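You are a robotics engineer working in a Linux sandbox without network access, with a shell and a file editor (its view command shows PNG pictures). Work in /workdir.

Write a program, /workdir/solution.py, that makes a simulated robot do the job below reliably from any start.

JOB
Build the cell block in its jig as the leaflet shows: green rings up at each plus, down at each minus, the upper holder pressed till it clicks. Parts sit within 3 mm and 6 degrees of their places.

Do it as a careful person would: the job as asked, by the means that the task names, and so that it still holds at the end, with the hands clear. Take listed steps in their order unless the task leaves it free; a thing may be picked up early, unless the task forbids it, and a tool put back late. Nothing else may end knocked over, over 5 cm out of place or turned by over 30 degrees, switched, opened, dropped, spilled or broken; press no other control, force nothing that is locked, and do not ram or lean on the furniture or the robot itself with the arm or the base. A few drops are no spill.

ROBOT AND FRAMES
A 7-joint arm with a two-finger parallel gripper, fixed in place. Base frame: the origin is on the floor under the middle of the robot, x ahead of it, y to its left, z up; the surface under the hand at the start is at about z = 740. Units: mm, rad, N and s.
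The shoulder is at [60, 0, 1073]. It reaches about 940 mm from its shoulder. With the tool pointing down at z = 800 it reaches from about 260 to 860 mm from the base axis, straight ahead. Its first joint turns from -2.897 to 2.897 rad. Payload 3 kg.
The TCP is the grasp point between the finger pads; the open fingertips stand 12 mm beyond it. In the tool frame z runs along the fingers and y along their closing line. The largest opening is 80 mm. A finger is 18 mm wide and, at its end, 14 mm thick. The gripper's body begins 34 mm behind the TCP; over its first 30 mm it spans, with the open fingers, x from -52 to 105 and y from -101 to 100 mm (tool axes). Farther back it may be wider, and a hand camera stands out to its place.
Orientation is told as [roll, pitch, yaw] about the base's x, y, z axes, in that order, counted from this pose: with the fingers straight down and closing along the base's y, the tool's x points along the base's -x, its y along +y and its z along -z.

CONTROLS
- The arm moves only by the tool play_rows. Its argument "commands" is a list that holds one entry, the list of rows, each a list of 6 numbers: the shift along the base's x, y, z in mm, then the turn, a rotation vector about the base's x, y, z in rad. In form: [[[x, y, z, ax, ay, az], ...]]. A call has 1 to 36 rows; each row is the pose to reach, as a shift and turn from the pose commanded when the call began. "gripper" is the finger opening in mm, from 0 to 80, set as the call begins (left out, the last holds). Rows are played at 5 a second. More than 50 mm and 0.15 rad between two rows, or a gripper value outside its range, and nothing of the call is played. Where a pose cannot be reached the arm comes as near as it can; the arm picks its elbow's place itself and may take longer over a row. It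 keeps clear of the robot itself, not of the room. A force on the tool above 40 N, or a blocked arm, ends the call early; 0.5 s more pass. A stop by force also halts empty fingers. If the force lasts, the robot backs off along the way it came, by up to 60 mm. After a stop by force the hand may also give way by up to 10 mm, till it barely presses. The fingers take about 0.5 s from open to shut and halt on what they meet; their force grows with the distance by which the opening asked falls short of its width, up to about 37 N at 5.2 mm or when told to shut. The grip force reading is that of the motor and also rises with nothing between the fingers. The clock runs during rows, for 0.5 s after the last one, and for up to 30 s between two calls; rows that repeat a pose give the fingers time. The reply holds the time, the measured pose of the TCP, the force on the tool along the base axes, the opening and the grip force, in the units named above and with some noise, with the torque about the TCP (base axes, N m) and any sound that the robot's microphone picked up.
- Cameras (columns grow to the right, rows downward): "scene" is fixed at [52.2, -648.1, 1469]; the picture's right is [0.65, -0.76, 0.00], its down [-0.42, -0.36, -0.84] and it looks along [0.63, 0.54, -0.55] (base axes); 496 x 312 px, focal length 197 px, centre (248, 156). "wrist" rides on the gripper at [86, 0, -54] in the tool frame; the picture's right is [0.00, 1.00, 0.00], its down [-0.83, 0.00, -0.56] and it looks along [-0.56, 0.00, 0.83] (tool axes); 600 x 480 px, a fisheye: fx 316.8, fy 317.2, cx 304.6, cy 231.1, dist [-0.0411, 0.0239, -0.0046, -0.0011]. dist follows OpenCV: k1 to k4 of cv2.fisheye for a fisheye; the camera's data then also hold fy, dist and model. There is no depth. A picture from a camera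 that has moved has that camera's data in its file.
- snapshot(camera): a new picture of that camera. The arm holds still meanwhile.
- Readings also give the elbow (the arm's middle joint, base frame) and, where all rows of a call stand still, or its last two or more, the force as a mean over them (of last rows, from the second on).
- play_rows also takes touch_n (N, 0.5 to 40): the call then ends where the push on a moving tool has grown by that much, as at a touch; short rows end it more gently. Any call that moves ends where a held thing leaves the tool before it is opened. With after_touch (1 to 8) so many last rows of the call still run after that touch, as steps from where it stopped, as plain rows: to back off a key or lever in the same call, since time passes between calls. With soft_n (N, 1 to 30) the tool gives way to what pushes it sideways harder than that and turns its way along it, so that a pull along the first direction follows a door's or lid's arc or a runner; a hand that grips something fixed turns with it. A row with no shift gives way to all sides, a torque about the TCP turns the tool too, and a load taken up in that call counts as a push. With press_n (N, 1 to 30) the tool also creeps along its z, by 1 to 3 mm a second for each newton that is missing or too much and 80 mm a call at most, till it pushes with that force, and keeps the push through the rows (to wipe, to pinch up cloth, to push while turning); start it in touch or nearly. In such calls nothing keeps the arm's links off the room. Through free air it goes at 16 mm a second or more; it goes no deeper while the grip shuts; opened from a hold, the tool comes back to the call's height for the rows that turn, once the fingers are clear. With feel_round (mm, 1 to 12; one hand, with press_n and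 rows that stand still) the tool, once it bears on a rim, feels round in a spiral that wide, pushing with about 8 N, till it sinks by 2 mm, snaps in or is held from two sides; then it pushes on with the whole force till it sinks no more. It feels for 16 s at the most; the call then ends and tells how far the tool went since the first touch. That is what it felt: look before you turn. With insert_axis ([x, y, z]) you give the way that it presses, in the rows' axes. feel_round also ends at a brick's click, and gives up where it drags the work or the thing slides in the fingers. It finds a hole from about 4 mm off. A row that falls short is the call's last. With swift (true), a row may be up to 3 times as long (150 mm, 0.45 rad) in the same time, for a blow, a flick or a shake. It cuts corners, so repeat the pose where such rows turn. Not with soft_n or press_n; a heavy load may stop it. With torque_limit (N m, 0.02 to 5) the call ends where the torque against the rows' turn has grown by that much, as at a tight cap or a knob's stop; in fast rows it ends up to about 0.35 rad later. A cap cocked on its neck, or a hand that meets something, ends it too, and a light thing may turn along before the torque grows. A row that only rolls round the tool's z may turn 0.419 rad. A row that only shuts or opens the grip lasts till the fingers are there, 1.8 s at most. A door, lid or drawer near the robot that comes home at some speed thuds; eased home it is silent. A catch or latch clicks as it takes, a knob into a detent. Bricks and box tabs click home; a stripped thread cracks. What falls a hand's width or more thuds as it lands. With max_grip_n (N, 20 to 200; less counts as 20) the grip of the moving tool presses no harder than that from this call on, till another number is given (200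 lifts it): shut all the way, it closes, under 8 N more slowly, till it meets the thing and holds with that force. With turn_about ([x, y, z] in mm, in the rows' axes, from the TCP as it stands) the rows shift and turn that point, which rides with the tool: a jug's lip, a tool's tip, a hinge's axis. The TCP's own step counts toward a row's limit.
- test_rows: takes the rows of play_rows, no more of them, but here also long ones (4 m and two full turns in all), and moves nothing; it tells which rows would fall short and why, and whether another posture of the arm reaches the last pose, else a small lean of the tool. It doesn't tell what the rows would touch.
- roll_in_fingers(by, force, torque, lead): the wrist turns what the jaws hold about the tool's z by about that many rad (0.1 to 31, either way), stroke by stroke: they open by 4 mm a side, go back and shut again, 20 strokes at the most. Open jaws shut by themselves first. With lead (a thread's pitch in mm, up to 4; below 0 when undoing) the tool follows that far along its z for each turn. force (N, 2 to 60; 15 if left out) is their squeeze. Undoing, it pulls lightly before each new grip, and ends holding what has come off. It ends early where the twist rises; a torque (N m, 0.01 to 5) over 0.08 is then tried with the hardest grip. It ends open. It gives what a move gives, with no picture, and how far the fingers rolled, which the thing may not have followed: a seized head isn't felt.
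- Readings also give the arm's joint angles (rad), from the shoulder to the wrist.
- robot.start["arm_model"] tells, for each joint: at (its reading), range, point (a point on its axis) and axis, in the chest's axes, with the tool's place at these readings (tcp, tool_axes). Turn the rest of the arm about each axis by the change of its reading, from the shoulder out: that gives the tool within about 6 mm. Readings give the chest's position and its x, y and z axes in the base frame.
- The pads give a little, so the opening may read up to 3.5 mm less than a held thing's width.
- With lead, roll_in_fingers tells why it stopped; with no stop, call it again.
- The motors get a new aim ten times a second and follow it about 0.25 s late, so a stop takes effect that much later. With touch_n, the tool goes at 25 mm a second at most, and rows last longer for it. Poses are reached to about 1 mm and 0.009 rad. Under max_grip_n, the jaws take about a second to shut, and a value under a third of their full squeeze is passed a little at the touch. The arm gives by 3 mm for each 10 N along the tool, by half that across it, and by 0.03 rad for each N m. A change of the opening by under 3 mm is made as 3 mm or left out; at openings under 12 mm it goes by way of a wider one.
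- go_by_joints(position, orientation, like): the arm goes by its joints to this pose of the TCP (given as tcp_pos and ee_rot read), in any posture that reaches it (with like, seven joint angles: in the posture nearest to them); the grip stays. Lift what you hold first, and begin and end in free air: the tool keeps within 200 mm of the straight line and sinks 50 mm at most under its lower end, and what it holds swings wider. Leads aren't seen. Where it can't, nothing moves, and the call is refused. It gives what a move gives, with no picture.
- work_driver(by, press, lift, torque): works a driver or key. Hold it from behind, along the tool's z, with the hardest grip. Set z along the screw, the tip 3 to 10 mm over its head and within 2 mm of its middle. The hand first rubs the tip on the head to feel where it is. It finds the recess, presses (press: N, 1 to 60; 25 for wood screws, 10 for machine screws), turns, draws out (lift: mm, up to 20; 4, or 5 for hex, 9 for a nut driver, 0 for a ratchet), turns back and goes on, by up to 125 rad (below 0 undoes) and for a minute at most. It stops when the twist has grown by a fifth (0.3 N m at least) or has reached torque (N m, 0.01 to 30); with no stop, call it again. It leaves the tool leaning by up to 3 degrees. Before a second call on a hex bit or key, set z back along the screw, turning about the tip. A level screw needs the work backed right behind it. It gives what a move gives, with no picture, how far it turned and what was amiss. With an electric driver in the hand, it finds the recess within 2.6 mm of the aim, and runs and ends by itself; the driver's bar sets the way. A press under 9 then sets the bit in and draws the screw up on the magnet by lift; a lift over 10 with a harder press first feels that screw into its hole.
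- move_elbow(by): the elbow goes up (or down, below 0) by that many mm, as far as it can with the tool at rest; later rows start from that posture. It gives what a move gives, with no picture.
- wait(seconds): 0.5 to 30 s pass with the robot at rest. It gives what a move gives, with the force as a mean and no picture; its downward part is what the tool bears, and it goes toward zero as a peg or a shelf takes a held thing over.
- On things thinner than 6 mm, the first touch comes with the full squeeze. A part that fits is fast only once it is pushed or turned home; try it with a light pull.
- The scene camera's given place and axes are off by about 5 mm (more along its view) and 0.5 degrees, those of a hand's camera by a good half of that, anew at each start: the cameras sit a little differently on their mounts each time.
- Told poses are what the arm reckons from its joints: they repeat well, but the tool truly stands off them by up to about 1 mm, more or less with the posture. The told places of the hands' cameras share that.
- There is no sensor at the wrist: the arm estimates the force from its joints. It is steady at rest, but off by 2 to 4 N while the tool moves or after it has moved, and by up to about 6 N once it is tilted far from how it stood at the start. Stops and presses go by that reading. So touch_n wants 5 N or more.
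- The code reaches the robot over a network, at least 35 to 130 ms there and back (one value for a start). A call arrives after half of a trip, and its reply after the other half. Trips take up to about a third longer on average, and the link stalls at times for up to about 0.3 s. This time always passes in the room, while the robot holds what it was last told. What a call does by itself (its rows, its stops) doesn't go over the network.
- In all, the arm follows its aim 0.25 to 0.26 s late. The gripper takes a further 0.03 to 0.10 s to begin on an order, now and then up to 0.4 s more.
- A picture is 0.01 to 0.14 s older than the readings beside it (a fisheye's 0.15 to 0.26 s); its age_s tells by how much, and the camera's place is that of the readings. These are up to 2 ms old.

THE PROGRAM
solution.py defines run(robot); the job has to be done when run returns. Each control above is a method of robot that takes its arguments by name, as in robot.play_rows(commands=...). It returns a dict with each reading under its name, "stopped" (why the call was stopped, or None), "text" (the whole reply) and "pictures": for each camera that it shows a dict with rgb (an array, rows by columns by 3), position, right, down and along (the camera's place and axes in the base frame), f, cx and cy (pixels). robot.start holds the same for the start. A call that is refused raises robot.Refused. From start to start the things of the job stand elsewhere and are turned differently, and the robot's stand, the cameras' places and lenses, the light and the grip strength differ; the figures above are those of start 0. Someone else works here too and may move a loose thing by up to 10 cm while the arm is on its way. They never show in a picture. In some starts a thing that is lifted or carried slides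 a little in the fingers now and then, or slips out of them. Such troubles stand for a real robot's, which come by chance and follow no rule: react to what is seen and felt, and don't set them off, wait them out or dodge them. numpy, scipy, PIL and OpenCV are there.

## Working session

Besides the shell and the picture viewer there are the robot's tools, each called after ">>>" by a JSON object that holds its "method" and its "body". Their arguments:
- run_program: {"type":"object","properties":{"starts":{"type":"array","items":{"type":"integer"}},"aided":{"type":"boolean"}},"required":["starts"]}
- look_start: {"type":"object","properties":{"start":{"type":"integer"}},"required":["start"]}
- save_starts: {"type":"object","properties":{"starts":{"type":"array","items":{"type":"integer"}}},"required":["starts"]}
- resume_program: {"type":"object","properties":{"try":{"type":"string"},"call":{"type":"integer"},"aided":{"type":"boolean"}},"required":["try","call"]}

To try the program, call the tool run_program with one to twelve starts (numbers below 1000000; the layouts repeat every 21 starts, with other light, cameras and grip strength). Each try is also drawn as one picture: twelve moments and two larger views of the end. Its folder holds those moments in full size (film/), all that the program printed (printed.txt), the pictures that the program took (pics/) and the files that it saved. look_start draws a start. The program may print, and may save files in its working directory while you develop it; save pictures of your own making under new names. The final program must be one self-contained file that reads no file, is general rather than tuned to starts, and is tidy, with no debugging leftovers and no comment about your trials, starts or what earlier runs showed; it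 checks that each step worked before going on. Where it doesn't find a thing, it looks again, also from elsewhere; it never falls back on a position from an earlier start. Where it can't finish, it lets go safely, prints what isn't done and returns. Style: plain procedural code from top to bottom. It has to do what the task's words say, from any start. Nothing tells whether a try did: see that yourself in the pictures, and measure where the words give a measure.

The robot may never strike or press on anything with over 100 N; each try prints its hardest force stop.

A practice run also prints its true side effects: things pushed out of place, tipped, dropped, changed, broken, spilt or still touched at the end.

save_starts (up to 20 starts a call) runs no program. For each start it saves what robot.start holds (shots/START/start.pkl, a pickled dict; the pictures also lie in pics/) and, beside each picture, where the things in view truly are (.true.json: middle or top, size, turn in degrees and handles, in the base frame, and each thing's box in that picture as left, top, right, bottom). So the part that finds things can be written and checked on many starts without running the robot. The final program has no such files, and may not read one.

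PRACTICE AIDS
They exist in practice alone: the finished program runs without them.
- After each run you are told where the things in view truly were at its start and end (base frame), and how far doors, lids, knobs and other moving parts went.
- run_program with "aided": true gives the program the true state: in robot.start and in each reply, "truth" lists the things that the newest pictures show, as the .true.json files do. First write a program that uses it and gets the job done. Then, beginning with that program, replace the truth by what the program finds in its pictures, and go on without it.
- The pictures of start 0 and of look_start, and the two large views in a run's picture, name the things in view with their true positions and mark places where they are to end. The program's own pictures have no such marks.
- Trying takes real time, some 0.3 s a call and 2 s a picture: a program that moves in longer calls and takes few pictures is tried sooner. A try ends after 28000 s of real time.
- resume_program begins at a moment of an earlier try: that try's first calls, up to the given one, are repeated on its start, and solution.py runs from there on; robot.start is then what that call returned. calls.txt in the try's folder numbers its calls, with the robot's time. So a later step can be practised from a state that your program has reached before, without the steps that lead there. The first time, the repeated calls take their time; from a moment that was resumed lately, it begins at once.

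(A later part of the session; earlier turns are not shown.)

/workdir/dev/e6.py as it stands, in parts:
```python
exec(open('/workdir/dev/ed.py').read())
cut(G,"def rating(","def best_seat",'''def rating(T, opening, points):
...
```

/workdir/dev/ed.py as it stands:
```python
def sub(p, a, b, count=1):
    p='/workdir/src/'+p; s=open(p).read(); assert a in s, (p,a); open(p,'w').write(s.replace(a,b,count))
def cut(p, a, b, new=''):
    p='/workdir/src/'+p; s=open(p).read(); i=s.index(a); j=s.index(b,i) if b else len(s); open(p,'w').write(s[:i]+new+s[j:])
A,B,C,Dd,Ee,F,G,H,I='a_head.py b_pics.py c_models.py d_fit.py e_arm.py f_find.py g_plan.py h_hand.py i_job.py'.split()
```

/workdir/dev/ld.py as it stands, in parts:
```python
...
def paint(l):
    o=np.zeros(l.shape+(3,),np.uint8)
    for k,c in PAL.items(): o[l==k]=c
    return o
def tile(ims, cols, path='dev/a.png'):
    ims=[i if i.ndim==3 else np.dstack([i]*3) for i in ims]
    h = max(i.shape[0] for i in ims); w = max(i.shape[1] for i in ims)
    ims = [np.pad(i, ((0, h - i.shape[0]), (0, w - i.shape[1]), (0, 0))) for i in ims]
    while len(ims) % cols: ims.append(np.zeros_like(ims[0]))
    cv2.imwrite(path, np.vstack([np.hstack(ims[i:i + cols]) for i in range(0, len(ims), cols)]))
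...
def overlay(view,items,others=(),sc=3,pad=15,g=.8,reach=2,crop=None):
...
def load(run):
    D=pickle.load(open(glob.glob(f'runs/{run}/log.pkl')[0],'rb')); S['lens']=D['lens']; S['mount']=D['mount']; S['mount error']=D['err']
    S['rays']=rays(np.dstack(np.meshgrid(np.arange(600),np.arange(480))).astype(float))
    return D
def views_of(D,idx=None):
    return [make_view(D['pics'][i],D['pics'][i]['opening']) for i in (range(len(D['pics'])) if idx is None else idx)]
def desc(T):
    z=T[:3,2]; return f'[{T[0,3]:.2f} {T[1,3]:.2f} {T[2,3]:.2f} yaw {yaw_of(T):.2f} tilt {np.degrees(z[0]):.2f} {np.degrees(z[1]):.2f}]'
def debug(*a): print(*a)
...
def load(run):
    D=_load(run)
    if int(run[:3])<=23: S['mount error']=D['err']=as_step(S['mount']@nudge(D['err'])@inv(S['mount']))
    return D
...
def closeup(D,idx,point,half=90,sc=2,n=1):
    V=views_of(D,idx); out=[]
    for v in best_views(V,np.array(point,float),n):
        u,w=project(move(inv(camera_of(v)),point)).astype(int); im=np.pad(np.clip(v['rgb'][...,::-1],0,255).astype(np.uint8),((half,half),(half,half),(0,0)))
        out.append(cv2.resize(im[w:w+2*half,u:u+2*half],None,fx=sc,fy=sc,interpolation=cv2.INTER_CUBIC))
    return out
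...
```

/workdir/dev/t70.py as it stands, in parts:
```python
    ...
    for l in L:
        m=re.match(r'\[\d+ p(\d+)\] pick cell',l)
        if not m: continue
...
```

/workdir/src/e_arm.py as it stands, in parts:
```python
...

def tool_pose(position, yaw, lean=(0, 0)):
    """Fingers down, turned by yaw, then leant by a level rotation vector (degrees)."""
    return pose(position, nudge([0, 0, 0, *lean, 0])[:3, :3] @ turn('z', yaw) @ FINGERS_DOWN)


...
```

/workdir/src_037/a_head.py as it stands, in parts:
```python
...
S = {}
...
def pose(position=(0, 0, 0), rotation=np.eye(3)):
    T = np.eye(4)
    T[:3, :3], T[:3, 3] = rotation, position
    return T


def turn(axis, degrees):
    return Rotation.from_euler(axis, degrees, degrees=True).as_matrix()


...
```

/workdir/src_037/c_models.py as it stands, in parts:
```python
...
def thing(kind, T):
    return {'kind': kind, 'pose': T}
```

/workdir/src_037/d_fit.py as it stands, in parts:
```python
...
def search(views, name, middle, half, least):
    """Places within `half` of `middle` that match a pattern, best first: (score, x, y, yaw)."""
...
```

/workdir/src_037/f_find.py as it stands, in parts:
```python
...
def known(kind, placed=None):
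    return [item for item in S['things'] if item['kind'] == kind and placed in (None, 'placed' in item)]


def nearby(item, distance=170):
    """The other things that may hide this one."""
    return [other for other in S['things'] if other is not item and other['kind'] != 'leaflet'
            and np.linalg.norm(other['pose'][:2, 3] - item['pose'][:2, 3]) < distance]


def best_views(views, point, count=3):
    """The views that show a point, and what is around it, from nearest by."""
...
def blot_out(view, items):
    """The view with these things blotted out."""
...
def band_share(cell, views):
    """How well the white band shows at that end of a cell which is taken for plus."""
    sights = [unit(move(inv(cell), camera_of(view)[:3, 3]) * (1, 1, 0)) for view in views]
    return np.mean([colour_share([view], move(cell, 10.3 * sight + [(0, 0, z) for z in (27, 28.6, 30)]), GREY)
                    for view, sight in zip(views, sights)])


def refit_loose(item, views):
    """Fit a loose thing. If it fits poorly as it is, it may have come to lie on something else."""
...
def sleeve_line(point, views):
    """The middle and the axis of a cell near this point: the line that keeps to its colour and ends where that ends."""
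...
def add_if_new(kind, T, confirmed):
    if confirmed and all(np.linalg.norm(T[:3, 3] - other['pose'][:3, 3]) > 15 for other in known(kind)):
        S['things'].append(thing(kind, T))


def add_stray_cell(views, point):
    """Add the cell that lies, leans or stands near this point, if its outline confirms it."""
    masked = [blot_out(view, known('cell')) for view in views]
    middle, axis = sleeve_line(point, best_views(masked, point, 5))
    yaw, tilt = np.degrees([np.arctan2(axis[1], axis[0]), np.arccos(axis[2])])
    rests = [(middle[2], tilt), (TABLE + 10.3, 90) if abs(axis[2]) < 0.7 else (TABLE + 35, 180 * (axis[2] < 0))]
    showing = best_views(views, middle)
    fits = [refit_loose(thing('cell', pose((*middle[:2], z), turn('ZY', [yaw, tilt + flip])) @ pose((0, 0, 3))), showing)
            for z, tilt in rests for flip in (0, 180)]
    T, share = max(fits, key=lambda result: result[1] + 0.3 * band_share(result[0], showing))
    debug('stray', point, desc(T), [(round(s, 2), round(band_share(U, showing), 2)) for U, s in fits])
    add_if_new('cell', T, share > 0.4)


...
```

View /workdir/dev/a.png

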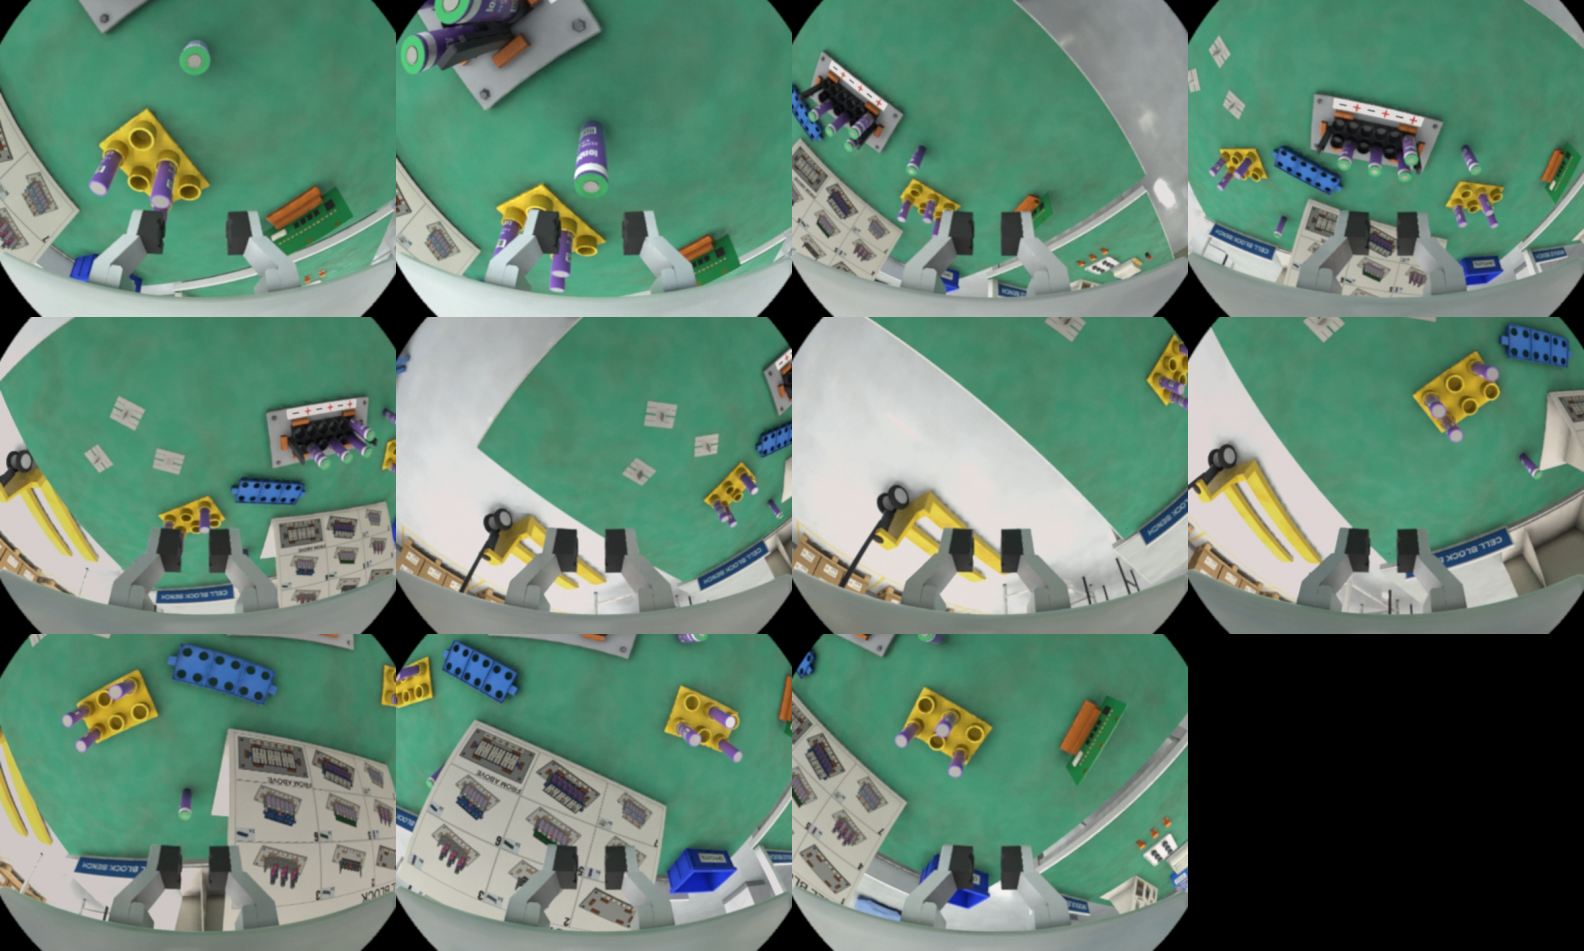

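```bash
cd /workdir && for d in runs/0{2,3}*; do f=$d/full.txt; [ -f $f ] && grep -B3 -A1 'held thing left' $f | awk -v d=$(basename $d) '/pick /{k=$4} /held thing left/{print d, k, $(NF-2),$(NF-1),$NF}' ; done; grep -n -E 'FORCED|>>|stray|nearer|drag|landed|STEP|not where|locate' runs/037_start73/full.txt | awk -F: '$1>150' | cut -c1-190 | tail -75
```

```text
020_start1  one {'heard': 'thud'}
020_start2 cell {} , -3.491]
020_start2 cell the measured one
020_start2 cell one {'heard': 'thud'}
020_start6 cell one {'heard': 'thud'}
023_start11 lower [624.6, 297.2, 919.2]
023_start11 cell [719.8, 494.0, 840.9]
023_start11 board [489.8, 311.4, 920.3]
023_start13 plate [578.2, -206.8, 920.9]
023_start14 cell [613.7, 27.5, 920.1]
023_start14 cell [678.0, -105.0, 842.9]
023_start14 plate [457.8, 45.0, 780.6]
023_start18 cell [828.9, 405.1, 835.3]
023_start18 plate [603.8, -176.3, 919.5]
023_start5 cell [807.6, -168.2, 915.2]
023_start5 cell [596.5, 365.2, 919.8]
023_start5 board [498.7, 487.8, 920.7]
023_start9 cell [870.1, -182.3, 826.5]
025_start5 board [450.4, 378.5, 920.0]
025_start5 board [491.2, 355.2, 919.6]
025_start5 board [474.0, 360.1, 779.0]
026_start21 lower [671.5, 260.3, 841.2]
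026_start21 cell [723.8, -147.4, 920.3]
026_start21 cell [571.3, 314.6, 919.4]
026_start21 board [546.8, 206.8, 919.9]
026_start21 upper [406.3, 438.7, 780.0]
026_start22 cell [511.0, 343.7, 782.4]
026_start22 cell [630.4, 151.7, 919.9]
026_start22 cell [441.6, 379.3, 919.9]
026_start27 lower [740.6, 209.0, 920.3]
026_start27 cell [499.8, 389.2, 782.3]
031_start42 lower [668.7, 258.5, 919.9]
031_start42 cell [633.8, 310.8, 920.4]
031_start42 cell [572.7, 314.7, 827.4]
031_start42 cell [504.2, 390.4, 919.7]
031_start42 board [484.3, 324.4, 920.4]
031_start42 plate [601.8, -313.5, 919.4]
031_start43 cell [592.4, 189.7, 919.7]
031_start43 cell [475.3, 353.7, 919.8]
031_start43 cell [555.7, 83.1, 920.2]
031_start46 cell [610.1, 220.9, 919.7]
031_start46 plate [580.2, -345.2, 919.4]
031_start47 cell [625.1, 323.3, 919.8]
031_start47 cell [460.2, 391.9, 827.4]
031_start47 cell [699.4, -128.0, 920.2]
031_start47 cell [594.8, -21.8, 920.7]
031_start49 upper [691.5, 50.4, 919.3]
031_start53 cell [787.2, -90.3, 920.2]
032_start54 cell [762.4, -88.1, 826.7]
032_start55 cell [453.1, 344.5, 920.5]
032_start55 cell [691.5, 377.0, 918.5]
032_start57 cell [437.5, -370.7, 920.2]
032_start57 cell [645.4, 24.1, 886.8]
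032_start57 cell [586.2, -204.3, 920.5]
032_start59 lower [623.8, 149.4, 920.4]
032_start59 cell [369.9, 459.6, 821.3]
032_start59 cell [387.5, 515.6, 920.0]
032_start59 cell [428.8, 411.4, 920.6]
032_start61 board [633.2, 503.5, 785.7]
032_start61 board [444.6, 406.8, 838.1]
032_start64 cell [751.4, -96.8, 920.3]
032_start64 cell [633.1, 171.8, 920.7]
032_start66 lower [756.6, 117.8, 919.1]
032_start66 upper [489.1, 358.0, 870.9]
032_start66 upper [495.0, 354.0, 878.7]
035_start54 cell [516.8, 388.3, 916.4]
035_start54 cell [463.0, 337.8, 919.7]
037_start54 board [526.9, 348.9, 920.2]
037_start54 board [592.9, 80.8, 919.2]
037_start55 cell [542.0, 374.3, 894.6]
037_start55 cell [628.2, 140.7, 920.3]
037_start55 cell [605.0, 20.8, 920.1]
037_start55 cell [512.7, 292.2, 919.4]
037_start55 plate [569.1, 57.0, 919.5]
037_start59 cell [470.0, 487.6, 854.4]
037_start59 cell [620.6, 132.1, 920.0]
037_start59 cell [513.7, -145.8, 919.6]
037_start64 cell [581.3, 285.1, 826.6]
267:[751 p212] locate cell [ 0.45 -0.74  1.01] 0.79
268:[753 p213] locate cell [-0.56 -0.01 -0.27] 0.75
269:[753 p213] locate cell [ 0.65  0.12 -0.62] 0.77
277:[766 p215] STEP minus cell in the near row, column 2
279:[768 p216] locate cell [ 0.54 -0.81  0.47] 0.81
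280:[770 p217] locate cell [-0.   -0.32 -0.76] 0.89
281:[770 p217] locate cell [ 0.24  0.16 -0.31] 0.86
283:[777 p217] FORCED DROP cell [615.4 -98.5 919.6]
284:[778 p217] >> None {'heard': 'thud'} [607.6, -52.5, 920.2]
287:[807 p229] stray [872.21 229.94 765.  ] [869.51 225.20 750.58 yaw -153.71 tilt 51.37 25.37] [(np.float64(0.73), np.float64(1.0)), (np.float64(0.33), np.float64(0.0)), (np.float64(0.71), 
288:[813 p232] stray [ 692.21 -144.06  765.  ] [694.40 -143.81 758.45 yaw -5.29 tilt 51.73 -9.19] [(np.float64(0.29), np.float64(0.0)), (np.float64(0.47), np.float64(0.0)), (np.float64(0.27)
289:[819 p235] stray [944.21 139.94 765.  ] [918.03 120.01 750.23 yaw -107.81 tilt -18.96 -54.07] [(np.float64(0.31), np.float64(0.0)), (np.float64(0.28), np.float64(0.0)), (np.float64(0.07)
293:[825 p238] STEP minus cell in the near row, column 2
294:[825 p238] nearer cell [ 694.4  -143.81  758.45] [-10.07  -2.45 -13.78] [0. 0. 0.] [485.25 364.36 775.  ]
295:[827 p239] locate cell [ 1.02 -0.42 -2.17] 0.46
296:[829 p240] locate cell [-1.08 -0.65  0.33] 0.31
297:minus cell in the near row, column 2: the cell is not where it was
298:[856 p252] stray [860.21 221.94 765.  ] [869.21 225.29 750.73 yaw 31.07 tilt 51.36 25.40] [(np.float64(0.36), np.float64(0.0)), (np.float64(0.71), np.float64(1.0)), (np.float64(0.34), np
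299:[862 p255] stray [ 692.21 -144.06  765.  ] [694.09 -143.76 759.34 yaw -8.49 tilt 51.53 -9.25] [(np.float64(0.29), np.float64(0.0)), (np.float64(0.48), np.float64(0.0)), (np.float64(0.27)
300:[868 p258] stray [942.21 129.94 765.  ] [918.33 120.47 750.26 yaw -117.59 tilt -19.46 -53.89] [(np.float64(0.22), np.float64(0.0)), (np.float64(0.32), np.float64(0.11)), (np.float64(0.07
304:[874 p261] STEP minus cell in the near row, column 2
305:[874 p261] nearer cell [ 694.09 -143.76  759.34] [-10.18  -2.47 -13.78] [0. 0. 0.] [485.25 364.36 775.  ]
306:[876 p262] locate cell [ 1.76 -0.68 -3.93] 0.48
307:[878 p263] locate cell [-0.85 -0.52  1.11] 0.27
308:minus cell in the near row, column 2: the cell is not where it was
309:[905 p275] stray [868.21 225.94 765.  ] [869.92 225.37 750.38 yaw 27.55 tilt 51.36 25.39] [(np.float64(0.74), np.float64(1.0)), (np.float64(0.34), np.float64(0.0)), (np.float64(0.76), np
310:[911 p278] stray [ 692.21 -144.06  765.  ] [694.14 -143.77 759.38 yaw -164.53 tilt 51.53 -8.98] [(np.float64(0.48), np.float64(0.0)), (np.float64(0.29), np.float64(0.0)), (np.float64(0.2
311:[917 p281] stray [938.21 115.94 765.  ] [919.88 128.62 789.57 yaw -21.77 tilt 23.47 52.25] [(np.float64(0.23), np.float64(0.0)), (np.float64(0.29), np.float64(0.0)), (np.float64(0.09), n
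315:[923 p284] STEP minus cell in the near row, column 2
316:[923 p284] nearer cell [ 694.14 -143.77  759.38] [ -9.88  -2.4  -13.79] [0. 0. 0.] [485.25 364.36 775.  ]
317:[925 p285] locate cell [ 0.04 -0.19  0.4 ] 0.4
318:[927 p286] locate cell [ 3.41 -0.51 -2.23] 0.38
319:minus cell in the near row, column 2: the cell is not where it was
320:[954 p298] stray [874.21 229.94 765.  ] [869.44 225.40 750.43 yaw 28.44 tilt 51.39 25.33] [(np.float64(0.73), np.float64(1.0)), (np.float64(0.32), np.float64(0.0)), (np.float64(0.74), np
321:[960 p301] stray [ 692.21 -144.06  765.  ] [694.16 -143.86 759.31 yaw -15.56 tilt 51.60 -9.14] [(np.float64(0.3), np.float64(0.0)), (np.float64(0.46), np.float64(0.0)), (np.float64(0.24)
322:[966 p304] stray [942.21 129.94 765.  ] [919.19 120.10 750.56 yaw -50.08 tilt -21.28 -53.20] [(np.float64(0.3), np.float64(0.0)), (np.float64(0.3), np.float64(0.11)), (np.float64(0.07), 
326:[972 p307] STEP minus cell in the near row, column 2
327:[972 p307] nearer cell [ 694.16 -143.86  759.31] [-10.05  -2.44 -13.79] [0. 0. 0.] [485.25 364.36 775.  ]
328:[974 p308] locate cell [ 2.25 -0.64 -4.83] 0.44
329:[976 p309] locate cell [-0.46 -0.61  2.95] 0.28
330:minus cell in the near row, column 2: the cell is not where it was
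331:[1003 p321] stray [876.21 229.94 765.  ] [869.50 225.24 750.28 yaw 17.11 tilt 51.37 25.37] [(np.float64(0.74), np.float64(1.0)), (np.float64(0.35), np.float64(0.0)), (np.float64(0.74), n
332:[1009 p324] stray [ 694.21 -146.06  765.  ] [694.18 -143.65 759.46 yaw -4.19 tilt 51.55 -8.92] [(np.float64(0.29), np.float64(0.0)), (np.float64(0.48), np.float64(0.0)), (np.float64(0.29
333:[1015 p327] stray [942.21 131.94 765.  ] [916.88 120.59 751.06 yaw -108.77 tilt -18.07 -54.37] [(np.float64(0.32), np.float64(0.11)), (np.float64(0.22), np.float64(0.0)), (np.float64(0.0
337:[1021 p330] STEP minus cell in the near row, column 2
338:[1021 p330] nearer cell [ 694.18 -143.65  759.46] [-24.82  -5.88 -12.71] [  0.   0. -15.] [485.25 364.36 775.  ]
339:[1023 p331] locate cell [ 1.19 -0.7  -2.87] 0.47
340:[1025 p332] locate cell [-2.78 -0.71  2.29] 0.38
341:minus cell in the near row, column 2: the cell is not where it was
342:[1052 p344] stray [872.21 227.94 765.  ] [869.28 225.20 750.82 yaw 15.69 tilt 51.38 25.36] [(np.float64(0.67), np.float64(1.0)), (np.float64(0.34), np.float64(0.0)), (np.float64(0.68), n
343:[1058 p347] stray [ 692.21 -144.06  765.  ] [694.21 -143.81 759.03 yaw 166.67 tilt 51.66 -8.96] [(np.float64(0.47), np.float64(0.0)), (np.float64(0.29), np.float64(0.0)), (np.float64(0.2
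344:[1064 p350] stray [940.21 113.94 765.  ] [915.01 127.05 750.43 yaw 142.57 tilt 8.96 56.59] [(np.float64(0.31), np.float64(0.0)), (np.float64(0.24), np.float64(0.0)), (np.float64(0.06), n
348:[1070 p353] STEP minus cell in the near row, column 2
349:[1070 p353] nearer cell [ 694.21 -143.81  759.03] [170.16  -2.39 -13.79] [0. 0. 0.] [485.25 364.36 775.  ]
350:[1072 p354] locate cell [-0.19  1.03 -2.07] 0.56
351:[1074 p355] locate cell [-0.96  0.03  1.63] 0.61
352:[1074 p355] locate cell [0.2  0.16 0.72] 0.57
355:[1084 p356] landed [ 1.88  0.2   1.34 -0.04 -0.18  0.01] [-0.3, -0.5, 0.8]
357:[1088 p357] locate cell [-0.02 -0.42 -0.05] 0.21
358:minus cell in the near row, column 2: the cell is not where it was
359:[1115 p369] stray [874.21 229.94 765.  ] [869.52 225.42 750.61 yaw 37.67 tilt 51.36 25.39] [(np.float64(0.73), np.float64(1.0)), (np.float64(0.31), np.float64(0.0)), (np.float64(0.75), n
360:[1121 p372] stray [942.21 129.94 765.  ] [919.20 120.07 750.62 yaw -112.72 tilt -21.43 -53.14] [(np.float64(0.25), np.float64(0.0)), (np.float64(0.3), np.float64(0.0)), (np.float64(0.07)
364:[1127 p375] STEP minus cell in the near row, column 2
365:[1127 p375] nearer cell [869.52 225.42 750.61] [206.31   9.75 -19.72] [0. 0. 0.] [473.11 540.13 750.3 ]
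366:[1129 p376] locate cell [0. 0. 0.] 0.0
367:minus cell in the near row, column 2: the cell is not where it was
368:[1156 p388] stray [874.21 229.94 765.  ] [869.59 225.04 750.68 yaw 122.43 tilt 51.35 25.38] [(np.float64(0.73), np.float64(1.0)), (np.float64(0.36), np.float64(0.0)), (np.float64(0.69), 
369:[1162 p391] stray [944.21 141.94 765.  ] [914.95 120.58 749.61 yaw -120.38 tilt -14.79 -55.36] [(np.float64(0.3), np.float64(0.11)), (np.float64(0.31), np.float64(0.0)), (np.float64(0.07
373:[1168 p394] STEP minus cell in the near row, column 2
375:[1170 p394] nearer cell [869.59 225.04 750.68] [ 26.3    6.2  -12.55] [0. 0. 0.] [473.11 540.13 750.3 ]
376:[1172 p395] locate cell [0.4  0.35 0.04] 0.85
377:[1174 p396] locate cell [-0.6  -0.55  0.21] 0.57
378:[1174 p396] locate cell [ 0.63  0.46 -0.31] 0.71
380:[1179 p396] FORCED DROP cell [842.9 211.7 869.8]
381:[1180 p396] >> None {'heard': 'thud'} [779.0, 195.1, 920.3]
```

```bash
cd /workdir && cat > dev/t81.py <<'E'
exec(open('dev/ld.py').read())
D=load('037_start73')
ims=[]
for i in (230,231,232,239,240,354,355,357):
    v=views_of(D,[i])[0]; th=D['pics'][i]['things']
    ims+=closeup(D,[i],(694,-144,759) if i<357 else (485,364,775),90,2) or [np.zeros((360,360,3),np.uint8)]
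tile(ims,4)
E
python dev/t81.py; grep -n -i -E 'floor|cell' runs/037_start73/printed.txt | tail -5 | cut -c1-300
```

```text
3:minus cell in the near row, column 2: the cell is not where it was
4:minus cell in the near row, column 2: the cell is not where it was
5:minus cell in the near row, column 2: the cell is not where it was
6:minus cell in the near row, column 2: the cell was dropped on purpose
7:Stopped: gave up on the minus cell in the near row, column 2. Not done: minus cell in the near row, column 2; minus cell in the near row, column 4; mi
```

View /workdir/dev/a.png

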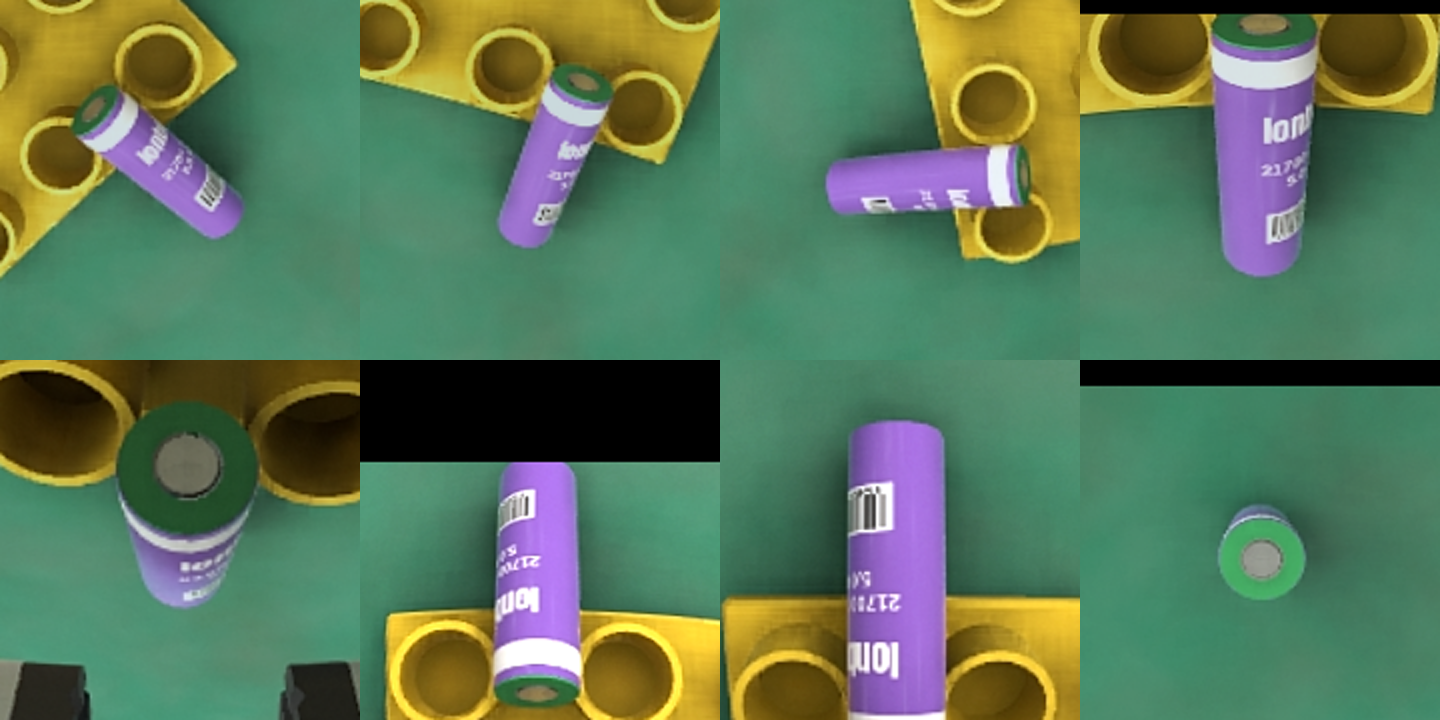

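```bash
cd /workdir && cat > dev/t81.py <<'E'
exec(open('dev/ld.py').read())
D=load('037_start73')
S['things']=D['pics'][232]['things']; S['jig']=known('jig')[0]
views=views_of(D,[230,231,232])+views_of(D,range(218,227))
point=np.array([692.21,-144.06,765])
masked = [blot_out(view, known('cell')) for view in views]
middle, axis = sleeve_line(point, best_views(masked, point, 5))
print(middle,axis)
yaw, tilt = np.degrees([np.arctan2(axis[1], axis[0]), np.arccos(axis[2])])
showing = best_views(views, middle)
ims=[]
for flip in (0,180):
    it=thing('cell', pose(middle, turn('ZY', [yaw, tilt + flip])) @ pose((0, 0, 3)))
    T,s=refit_loose(it,showing); print(desc(T),T[:3,2],s,band_share(T,showing))
    ims+=[overlay(v,[thing('cell',T)],nearby(it),4) for v in showing]
    ims+=[cv2.resize(paint(showing[0]['label'])[140:300,220:400],None,fx=3,fy=3,interpolation=cv2.INTER_NEAREST)]
tile(ims,4)
E
python dev/t81.py
```

```text
[ 691.93 -146.3   766.29] [-0.89  0.17  0.43]
[689.93 -143.73 764.35 yaw -178.98 tilt -46.18 6.37] [-0.81  0.11  0.58] 0.2944606413994169 0.0
[694.28 -143.85 758.69 yaw -9.49 tilt 51.67 -9.06] [ 0.9  -0.16 -0.4 ] 0.47058823529411764 0.0
```

View /workdir/dev/a.png

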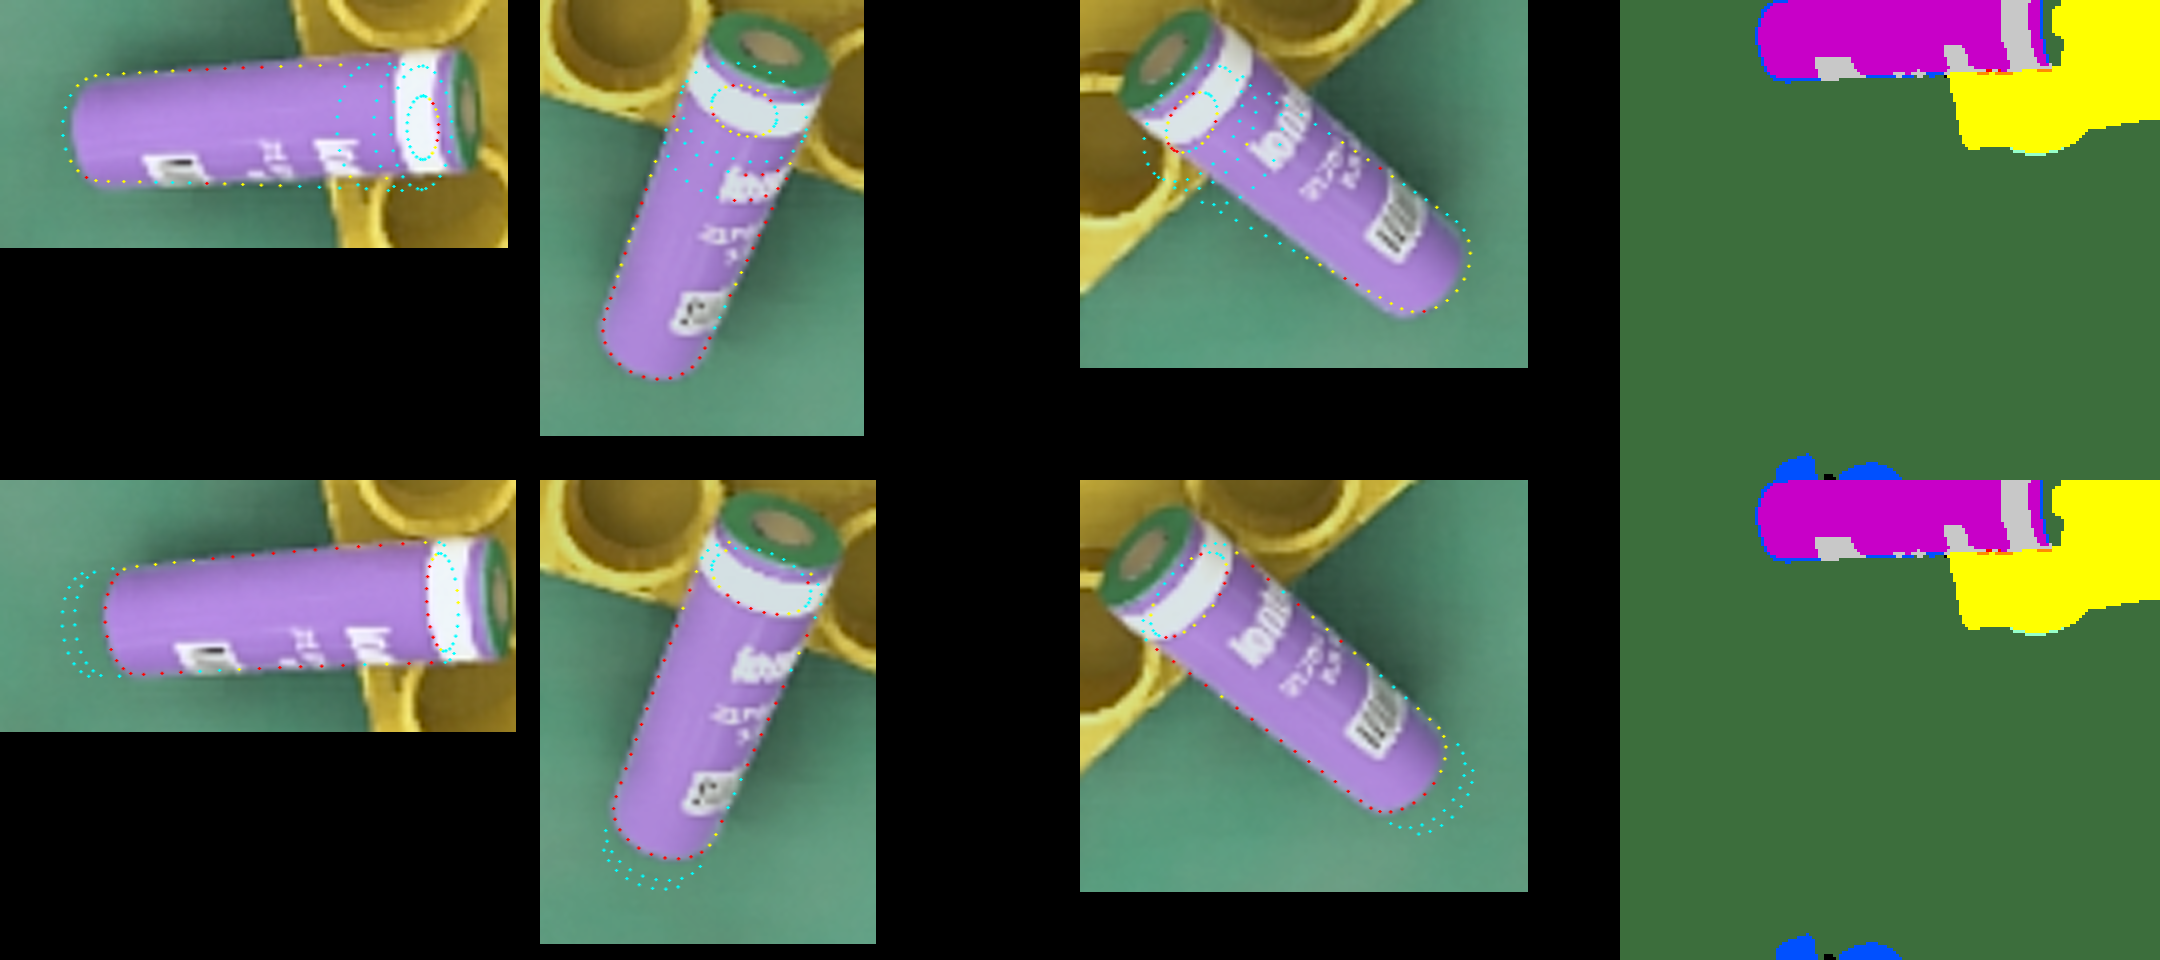

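```bash
cd /workdir && python - <<'E'
exec(open('/workdir/dev/ed.py').read())
cut(F,"    showing = best_views(views, middle)\n    fits = [refit_loose(thing('cell'","    add_if_new('cell', T, share > 0.4)","""    showing = best_views(views, middle)
    sleeves = [pose((*middle[:2], z), turn('ZY', [yaw, tilt])) for z, tilt in rests]
    for _ in range(2):
        fits = [refit_loose(thing('cell', sleeve @ pose(rotation=turn('x', flip)) @ pose((0, 0, 4.8))), showing)
                for sleeve in sleeves for flip in (0, 180)]
        T, share = max(fits, key=lambda result: result[1] + 0.3 * band_share(result[0], showing))
        sleeves = [T @ pose((0, 0, -4.8))]
    debug('stray', point, desc(T), [(float(round(s, 2)), float(round(band_share(U, showing), 2))) for U, s in fits])
""")
E
cat > dev/t82.py <<'E'
exec(open('dev/ld.py').read())
import re
for run in sorted(glob.glob('runs/03[57]_*')):
    L=[l for l in open(run+'/full.txt') if ' stray ' in l]
    if not L: continue
    D=load(os.path.basename(run)); seen=[]
    for l in L:
        n=int(re.search(r' p(\d+)\]',l).group(1)); point=np.array([float(x) for x in re.search(r'stray \[([^\]]*)\]',l).group(1).split()])
        if any(np.linalg.norm(point-q)<30 for q in seen): continue
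        seen.append(point)
        S['things']=D['pics'][n]['things']; S['jig']=known('jig')[0]
        S['things']=[t for t in S['things']]
        idx=[n-2,n-1,n]+[i for i in range(max(0,n-20),n-2) if abs(D['pics'][i]['position'][2]-1074)<3][-9:]
        print(run[5:], l[l.index('stray'):].split(') [')[0][:95], [float(x) for x in re.findall(r'float64\(([\d.]+)\)',l)])
        print('       ',end=''); add_stray_cell(views_of(D,idx),point)
E
python dev/t82.py 2>&1 | grep -v propped | cut -c1-200
```

```text
035_start54 stray [ 802.24 -286.8   765.  ] [806.23 -287.09 750.39 yaw -11.17 tilt -12.49 -55.91] [(np.floa [0.53, 0.0, 0.7, 1.0, 0.5, 0.0, 0.69, 1.0]
       stray [ 802.24 -286.8   765.  ] [806.26 -287.10 750.25 yaw 170.34 tilt -12.46 -55.92] [(0.7, 1.0), (0.5, 0.0)]
035_start54 stray [592.24 401.2  765.  ] [586.15 402.96 749.28 yaw -78.36 tilt -55.81 -12.94] [(np.float64( [0.57, 0.0, 0.79, 1.0, 0.57, 0.0, 0.79, 1.0]
       stray [592.24 401.2  765.  ] [586.11 403.03 749.23 yaw -70.10 tilt -55.81 -12.96] [(0.79, 1.0), (0.58, 0.0)]
035_start54 stray [482.24 353.2  765.  ] [481.12 354.14 749.54 yaw 111.59 tilt 41.92 39.04] [(np.float64(0. [0.43, 0.0, 0.75, 1.0, 0.45, 0.0, 0.75, 1.0]
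       stray [482.24 353.2  765.  ] [481.09 354.13 749.64 yaw -64.10 tilt 41.91 39.05] [(0.75, 1.0), (0.43, 0.0)]
035_start54 stray [422.24 339.2  765.  ] [421.82 342.05 749.49 yaw 21.42 tilt 54.91 16.35] [(np.float64(0.7 [0.75, 1.0, 0.46, 0.0, 0.76, 1.0, 0.45, 0.0]
       stray [422.24 339.2  765.  ] [421.85 342.10 749.35 yaw 106.53 tilt 54.93 16.29] [(0.75, 1.0), (0.45, 0.0)]
037_start54 stray [ 774.23 -156.54  765.  ] [775.15 -153.55 749.17 yaw 148.56 tilt -41.34 39.67] [(np.float [0.56, 0.0, 0.33, 0.33, 0.54, 0.0, 0.72, 1.0]
       stray [ 774.23 -156.54  765.  ] [775.13 -153.55 749.12 yaw 47.06 tilt -41.34 39.67] [(0.73, 1.0), (0.55, 0.0)]
037_start54 stray [588.23 333.46 765.  ] [588.01 335.80 749.37 yaw 28.69 tilt 52.33 23.32] [(np.float64(0.7 [0.71, 1.0, 0.48, 0.0, 0.72, 1.0, 0.47, 0.0]
       stray [588.23 333.46 765.  ] [588.03 335.81 749.31 yaw -156.62 tilt 52.33 23.33] [(0.72, 1.0), (0.47, 0.0)]
037_start54 stray [606.23 -68.54 765.  ] [608.87 -63.58 749.31 yaw -63.36 tilt 36.08 -44.51] [(np.float64(0 [0.4, 0.0, 0.72, 1.0, 0.47, 0.0, 0.73, 1.0]
       stray [606.23 -68.54 765.  ] [608.87 -63.60 749.20 yaw 38.18 tilt 36.06 -44.53] [(0.74, 1.0), (0.47, 0.0)]
037_start54 stray [438.23 423.46 765.  ] [439.77 429.56 749.01 yaw -122.91 tilt 50.26 -27.51] [(np.float64( [0.5, 0.0, 0.73, 1.0, 0.49, 0.0, 0.71, 1.0]
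       stray [438.23 423.46 765.  ] [439.80 429.61 748.91 yaw 55.69 tilt 50.25 -27.52] [(0.73, 1.0), (0.5, 0.0)]
037_start55 stray [652.24 471.36 765.  ] [655.13 473.24 748.45 yaw 160.65 tilt -42.13 38.84] [(np.float64(0 [0.53, 0.11, 0.8, 1.0, 0.53, 0.11, 0.82, 1.0]
       stray [652.24 471.36 765.  ] [655.14 473.26 748.32 yaw 140.25 tilt -42.12 38.84] [(0.82, 1.0), (0.53, 0.11)]
037_start55 stray [508.21 388.07 765.  ] [511.56 392.74 748.64 yaw -18.72 tilt 49.92 -28.13] [(np.float64(0 [0.5, 0.0, 0.72, 1.0, 0.5, 0.0, 0.73, 1.0]
       stray [508.21 388.07 765.  ] [511.57 392.76 748.54 yaw 151.95 tilt 49.92 -28.13] [(0.73, 1.0), (0.5, 0.0)]
037_start55 stray [712.21 124.07 765.  ] [711.84 125.49 748.46 yaw -9.85 tilt 56.36 -10.32] [(np.float64(0. [0.46, 0.0, 0.74, 1.0, 0.47, 0.0, 0.75, 1.0]
       stray [712.21 124.07 765.  ] [711.87 125.49 748.35 yaw 83.45 tilt 56.35 -10.36] [(0.75, 1.0), (0.47, 0.0)]
037_start55 stray [ 486.21 -125.93  765.  ] [489.59 -113.24 749.36 yaw 4.04 tilt 1.65 57.24] [(np.float64(0 [0.85, 1.0, 0.59, 0.11, 0.82, 1.0, 0.55, 0.11]
       stray [ 486.21 -125.93  765.  ] [489.65 -113.24 749.18 yaw 162.46 tilt 1.64 57.25] [(0.84, 1.0), (0.56, 0.11)]
037_start55 stray [426.21 358.07 765.  ] [423.75 366.52 748.48 yaw 50.75 tilt 36.75 -43.95] [(np.float64(0. [0.58, 0.0, 0.81, 1.0, 0.54, 0.0, 0.81, 1.0]
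       stray [426.21 358.07 765.  ] [423.74 366.55 748.44 yaw -111.71 tilt 36.83 -43.89] [(0.81, 1.0), (0.54, 0.0)]
037_start58 stray [604.17 388.9  765.  ] [605.77 391.25 749.73 yaw 63.99 tilt 50.07 -27.84] [(np.float64(0. [0.5, 0.0, 0.73, 1.0, 0.5, 0.0, 0.73, 1.0]
       stray [604.17 388.9  765.  ] [605.76 391.26 749.67 yaw -116.07 tilt 50.08 -27.81] [(0.74, 1.0), (0.51, 0.0)]
037_start58 stray [620.17 -95.1  765.  ] [625.05 -92.20 749.83 yaw -56.03 tilt 25.12 -51.50] [(np.float64(0 [0.71, 1.0, 0.43, 0.0, 0.78, 1.0, 0.5, 0.0]
       stray [620.17 -95.1  765.  ] [625.13 -92.24 749.53 yaw -150.08 tilt 24.88 -51.60] [(0.77, 1.0), (0.49, 0.0)]
037_start58 stray [ 462.17 -327.1   765.  ] [465.55 -324.00 749.82 yaw 177.48 tilt 3.42 57.19] [(np.float64 [0.56, 0.0, 0.78, 1.0, 0.55, 0.0, 0.78, 1.0]
       stray [ 462.17 -327.1   765.  ] [465.70 -324.00 749.67 yaw -2.41 tilt 3.31 57.20] [(0.79, 1.0), (0.55, 0.0)]
037_start59 stray [632.79 353.86 765.  ] [636.09 353.99 749.49 yaw -90.12 tilt -20.79 -53.39] [(np.float64( [0.52, 0.0, 0.74, 1.0, 0.51, 0.0, 0.74, 1.0]
       stray [632.79 353.86 765.  ] [636.10 354.00 749.39 yaw -125.61 tilt -20.78 -53.39] [(0.75, 1.0), (0.51, 0.0)]
037_start59 stray [ 476.79 -148.14  765.  ] [468.29 -139.62 750.11 yaw 45.26 tilt -40.65 40.37] [(np.float6 [0.58, 0.0, 0.88, 1.0, 0.56, 0.0, 0.88, 1.0]
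       stray [ 476.79 -148.14  765.  ] [468.34 -139.54 749.73 yaw -31.18 tilt -40.65 40.38] [(0.88, 1.0), (0.56, 0.0)]
037_start59 stray [502.79 439.86 765.  ] [505.28 441.11 750.20 yaw 49.22 tilt 33.63 -46.39] [(np.float64(0. [0.5, 0.0, 0.75, 1.0, 0.47, 0.0, 0.75, 1.0]
       stray [502.79 439.86 765.  ] [505.34 441.17 750.05 yaw -140.02 tilt 33.45 -46.51] [(0.75, 1.0), (0.48, 0.0)]
037_start59 stray [640.79  21.86 765.  ] [643.29 22.01 753.68 yaw 80.29 tilt 2.40 56.93] [(np.float64(0.71) [0.71, 0.33, 0.83, 1.0, 0.77, 0.33, 0.78, 1.0]
stray [640.79  21.86 765.  ] [643.55 22.09 753.00 yaw -146.31 tilt 2.00 57.07] [(0.86, 1.0), (0.75, 0.33)]
037_start59 stray [488.79 -68.14 765.  ] [493.11 -64.96 749.15 yaw 18.06 tilt 12.80 -55.83] [(np.float64(0. [0.51, 0.0, 0.73, 1.0, 0.49, 0.0, 0.73, 1.0]
       stray [488.79 -68.14 765.  ] [493.21 -64.94 749.00 yaw -3.71 tilt 12.71 -55.85] [(0.72, 1.0), (0.5, 0.0)]
037_start64 stray [680.21 388.01 765.  ] [676.43 378.22 780.77 yaw -32.76 tilt -0.00 0.00] [(np.float64(0.1 [0.11, 0.56, 0.68, 0.0, 0.14, 0.33, 0.75, 0.0]
       stray [680.21 388.01 765.  ] [676.40 378.17 781.22 yaw -174.76 tilt 0.00 0.00] [(0.75, 0.0), (0.18, 0.11)]
037_start64 stray [ 622.21 -123.99  765.  ] [627.47 -125.15 749.97 yaw -54.37 tilt 33.38 -46.57] [(np.float [0.44, 0.0, 0.78, 1.0, 0.44, 0.0, 0.77, 1.0]
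       stray [ 622.21 -123.99  765.  ] [627.48 -125.16 750.05 yaw -130.95 tilt 33.23 -46.67] [(0.79, 1.0), (0.45, 0.0)]
037_start64 stray [894.21 182.01 765.  ] [870.69 174.22 752.69 yaw -104.59 tilt -19.05 -54.04] [(np.float64 [0.18, 0.11, 0.13, 0.0, 0.08, 0.56, 0.07, 0.67]
       stray [894.21 182.01 765.  ] [870.35 174.10 755.15 yaw 75.20 tilt -19.29 -53.95] [(0.09, 0.67), (0.08, 0.44)]
037_start72 stray [ 682.18 -169.35  765.  ] [678.05 -170.21 786.95 yaw -56.28 tilt -11.69 9.80] [(np.float6 [0.68, 0.0, 0.19, 0.0, 0.15, 0.0, 0.06, 0.0]
       stray [ 682.18 -169.35  765.  ] [678.03 -170.18 787.06 yaw -61.57 tilt -11.70 9.86] [(0.68, 0.0), (0.19, 0.44)]
037_start73 stray [580.21 331.94 765.  ] [584.44 332.54 750.30 yaw 163.36 tilt 35.74 -44.75] [(np.float64(0 [0.5, 0.0, 0.74, 1.0, 0.46, 0.0, 0.72, 1.0]
       stray [580.21 331.94 765.  ] [584.49 332.57 749.97 yaw -15.62 tilt 35.79 -44.72] [(0.74, 1.0), (0.47, 0.0)]
037_start73 stray [558.21 395.94 765.  ] [557.74 395.12 750.81 yaw -126.94 tilt -29.56 -49.08] [(np.float64 [0.49, 0.0, 0.72, 1.0, 0.49, 0.0, 0.75, 1.0]
       stray [558.21 395.94 765.  ] [557.73 395.12 750.87 yaw 42.35 tilt -29.56 -49.08] [(0.74, 1.0), (0.49, 0.0)]
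037_start73 stray [446.21 297.94 765.  ] [449.58 283.12 750.71 yaw -17.32 tilt 2.70 -57.22] [(np.float64(0. [0.83, 1.0, 0.56, 0.0, 0.83, 1.0, 0.55, 0.0]
       stray [446.21 297.94 765.  ] [449.67 283.11 750.44 yaw -3.24 tilt 2.70 -57.22] [(0.82, 1.0), (0.57, 0.0)]
037_start73 stray [616.21 361.94 765.  ] [619.19 364.77 750.27 yaw -49.20 tilt 32.52 -47.17] [(np.float64(0 [0.72, 1.0, 0.5, 0.0, 0.73, 1.0, 0.47, 0.0]
       stray [616.21 361.94 765.  ] [619.22 364.69 750.23 yaw 24.33 tilt 32.39 -47.24] [(0.71, 1.0), (0.49, 0.0)]
037_start73 stray [940.21 127.94 765.  ] [918.91 120.45 750.96 yaw -110.40 tilt -21.39 -53.15] [(np.float64 [0.29, 0.22, 0.24, 0.0, 0.05, 1.0, 0.06, 1.0]
       stray [940.21 127.94 765.  ] [914.41 133.34 750.87 yaw 78.77 tilt 10.93 56.24] [(0.07, 1.0), (0.06, 1.0)]
037_start73 stray [874.21 229.94 765.  ] [869.62 225.27 750.56 yaw 28.87 tilt 51.37 25.38] [(np.float64(0.3 [0.34, 0.0, 0.66, 1.0, 0.4, 0.11, 0.77, 1.0]
       stray [874.21 229.94 765.  ] [869.60 225.26 750.59 yaw -152.62 tilt 51.37 25.38] [(0.77, 1.0), (0.4, 0.11)]
037_start73 stray [ 692.21 -144.06  765.  ] [694.40 -143.81 758.45 yaw -5.29 tilt 51.73 -9.19] [(np.float64 [0.29, 0.0, 0.47, 0.0, 0.27, 0.0, 0.2, 0.0]
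stray [ 692.21 -144.06  765.  ] [685.19 -142.24 762.16 yaw 170.89 tilt -52.28 9.23] [(0.5, 1.0), (0.48, 0.0)]
037_start74 stray [541.59 447.94 765.  ] [542.72 448.89 748.82 yaw 51.14 tilt -46.14 33.97] [(np.float64(0. [0.84, 1.0, 0.54, 0.11, 0.83, 1.0, 0.52, 0.11]
       stray [541.59 447.94 765.  ] [542.72 448.91 748.80 yaw 134.90 tilt -46.14 33.97] [(0.83, 1.0), (0.52, 0.11)]
```

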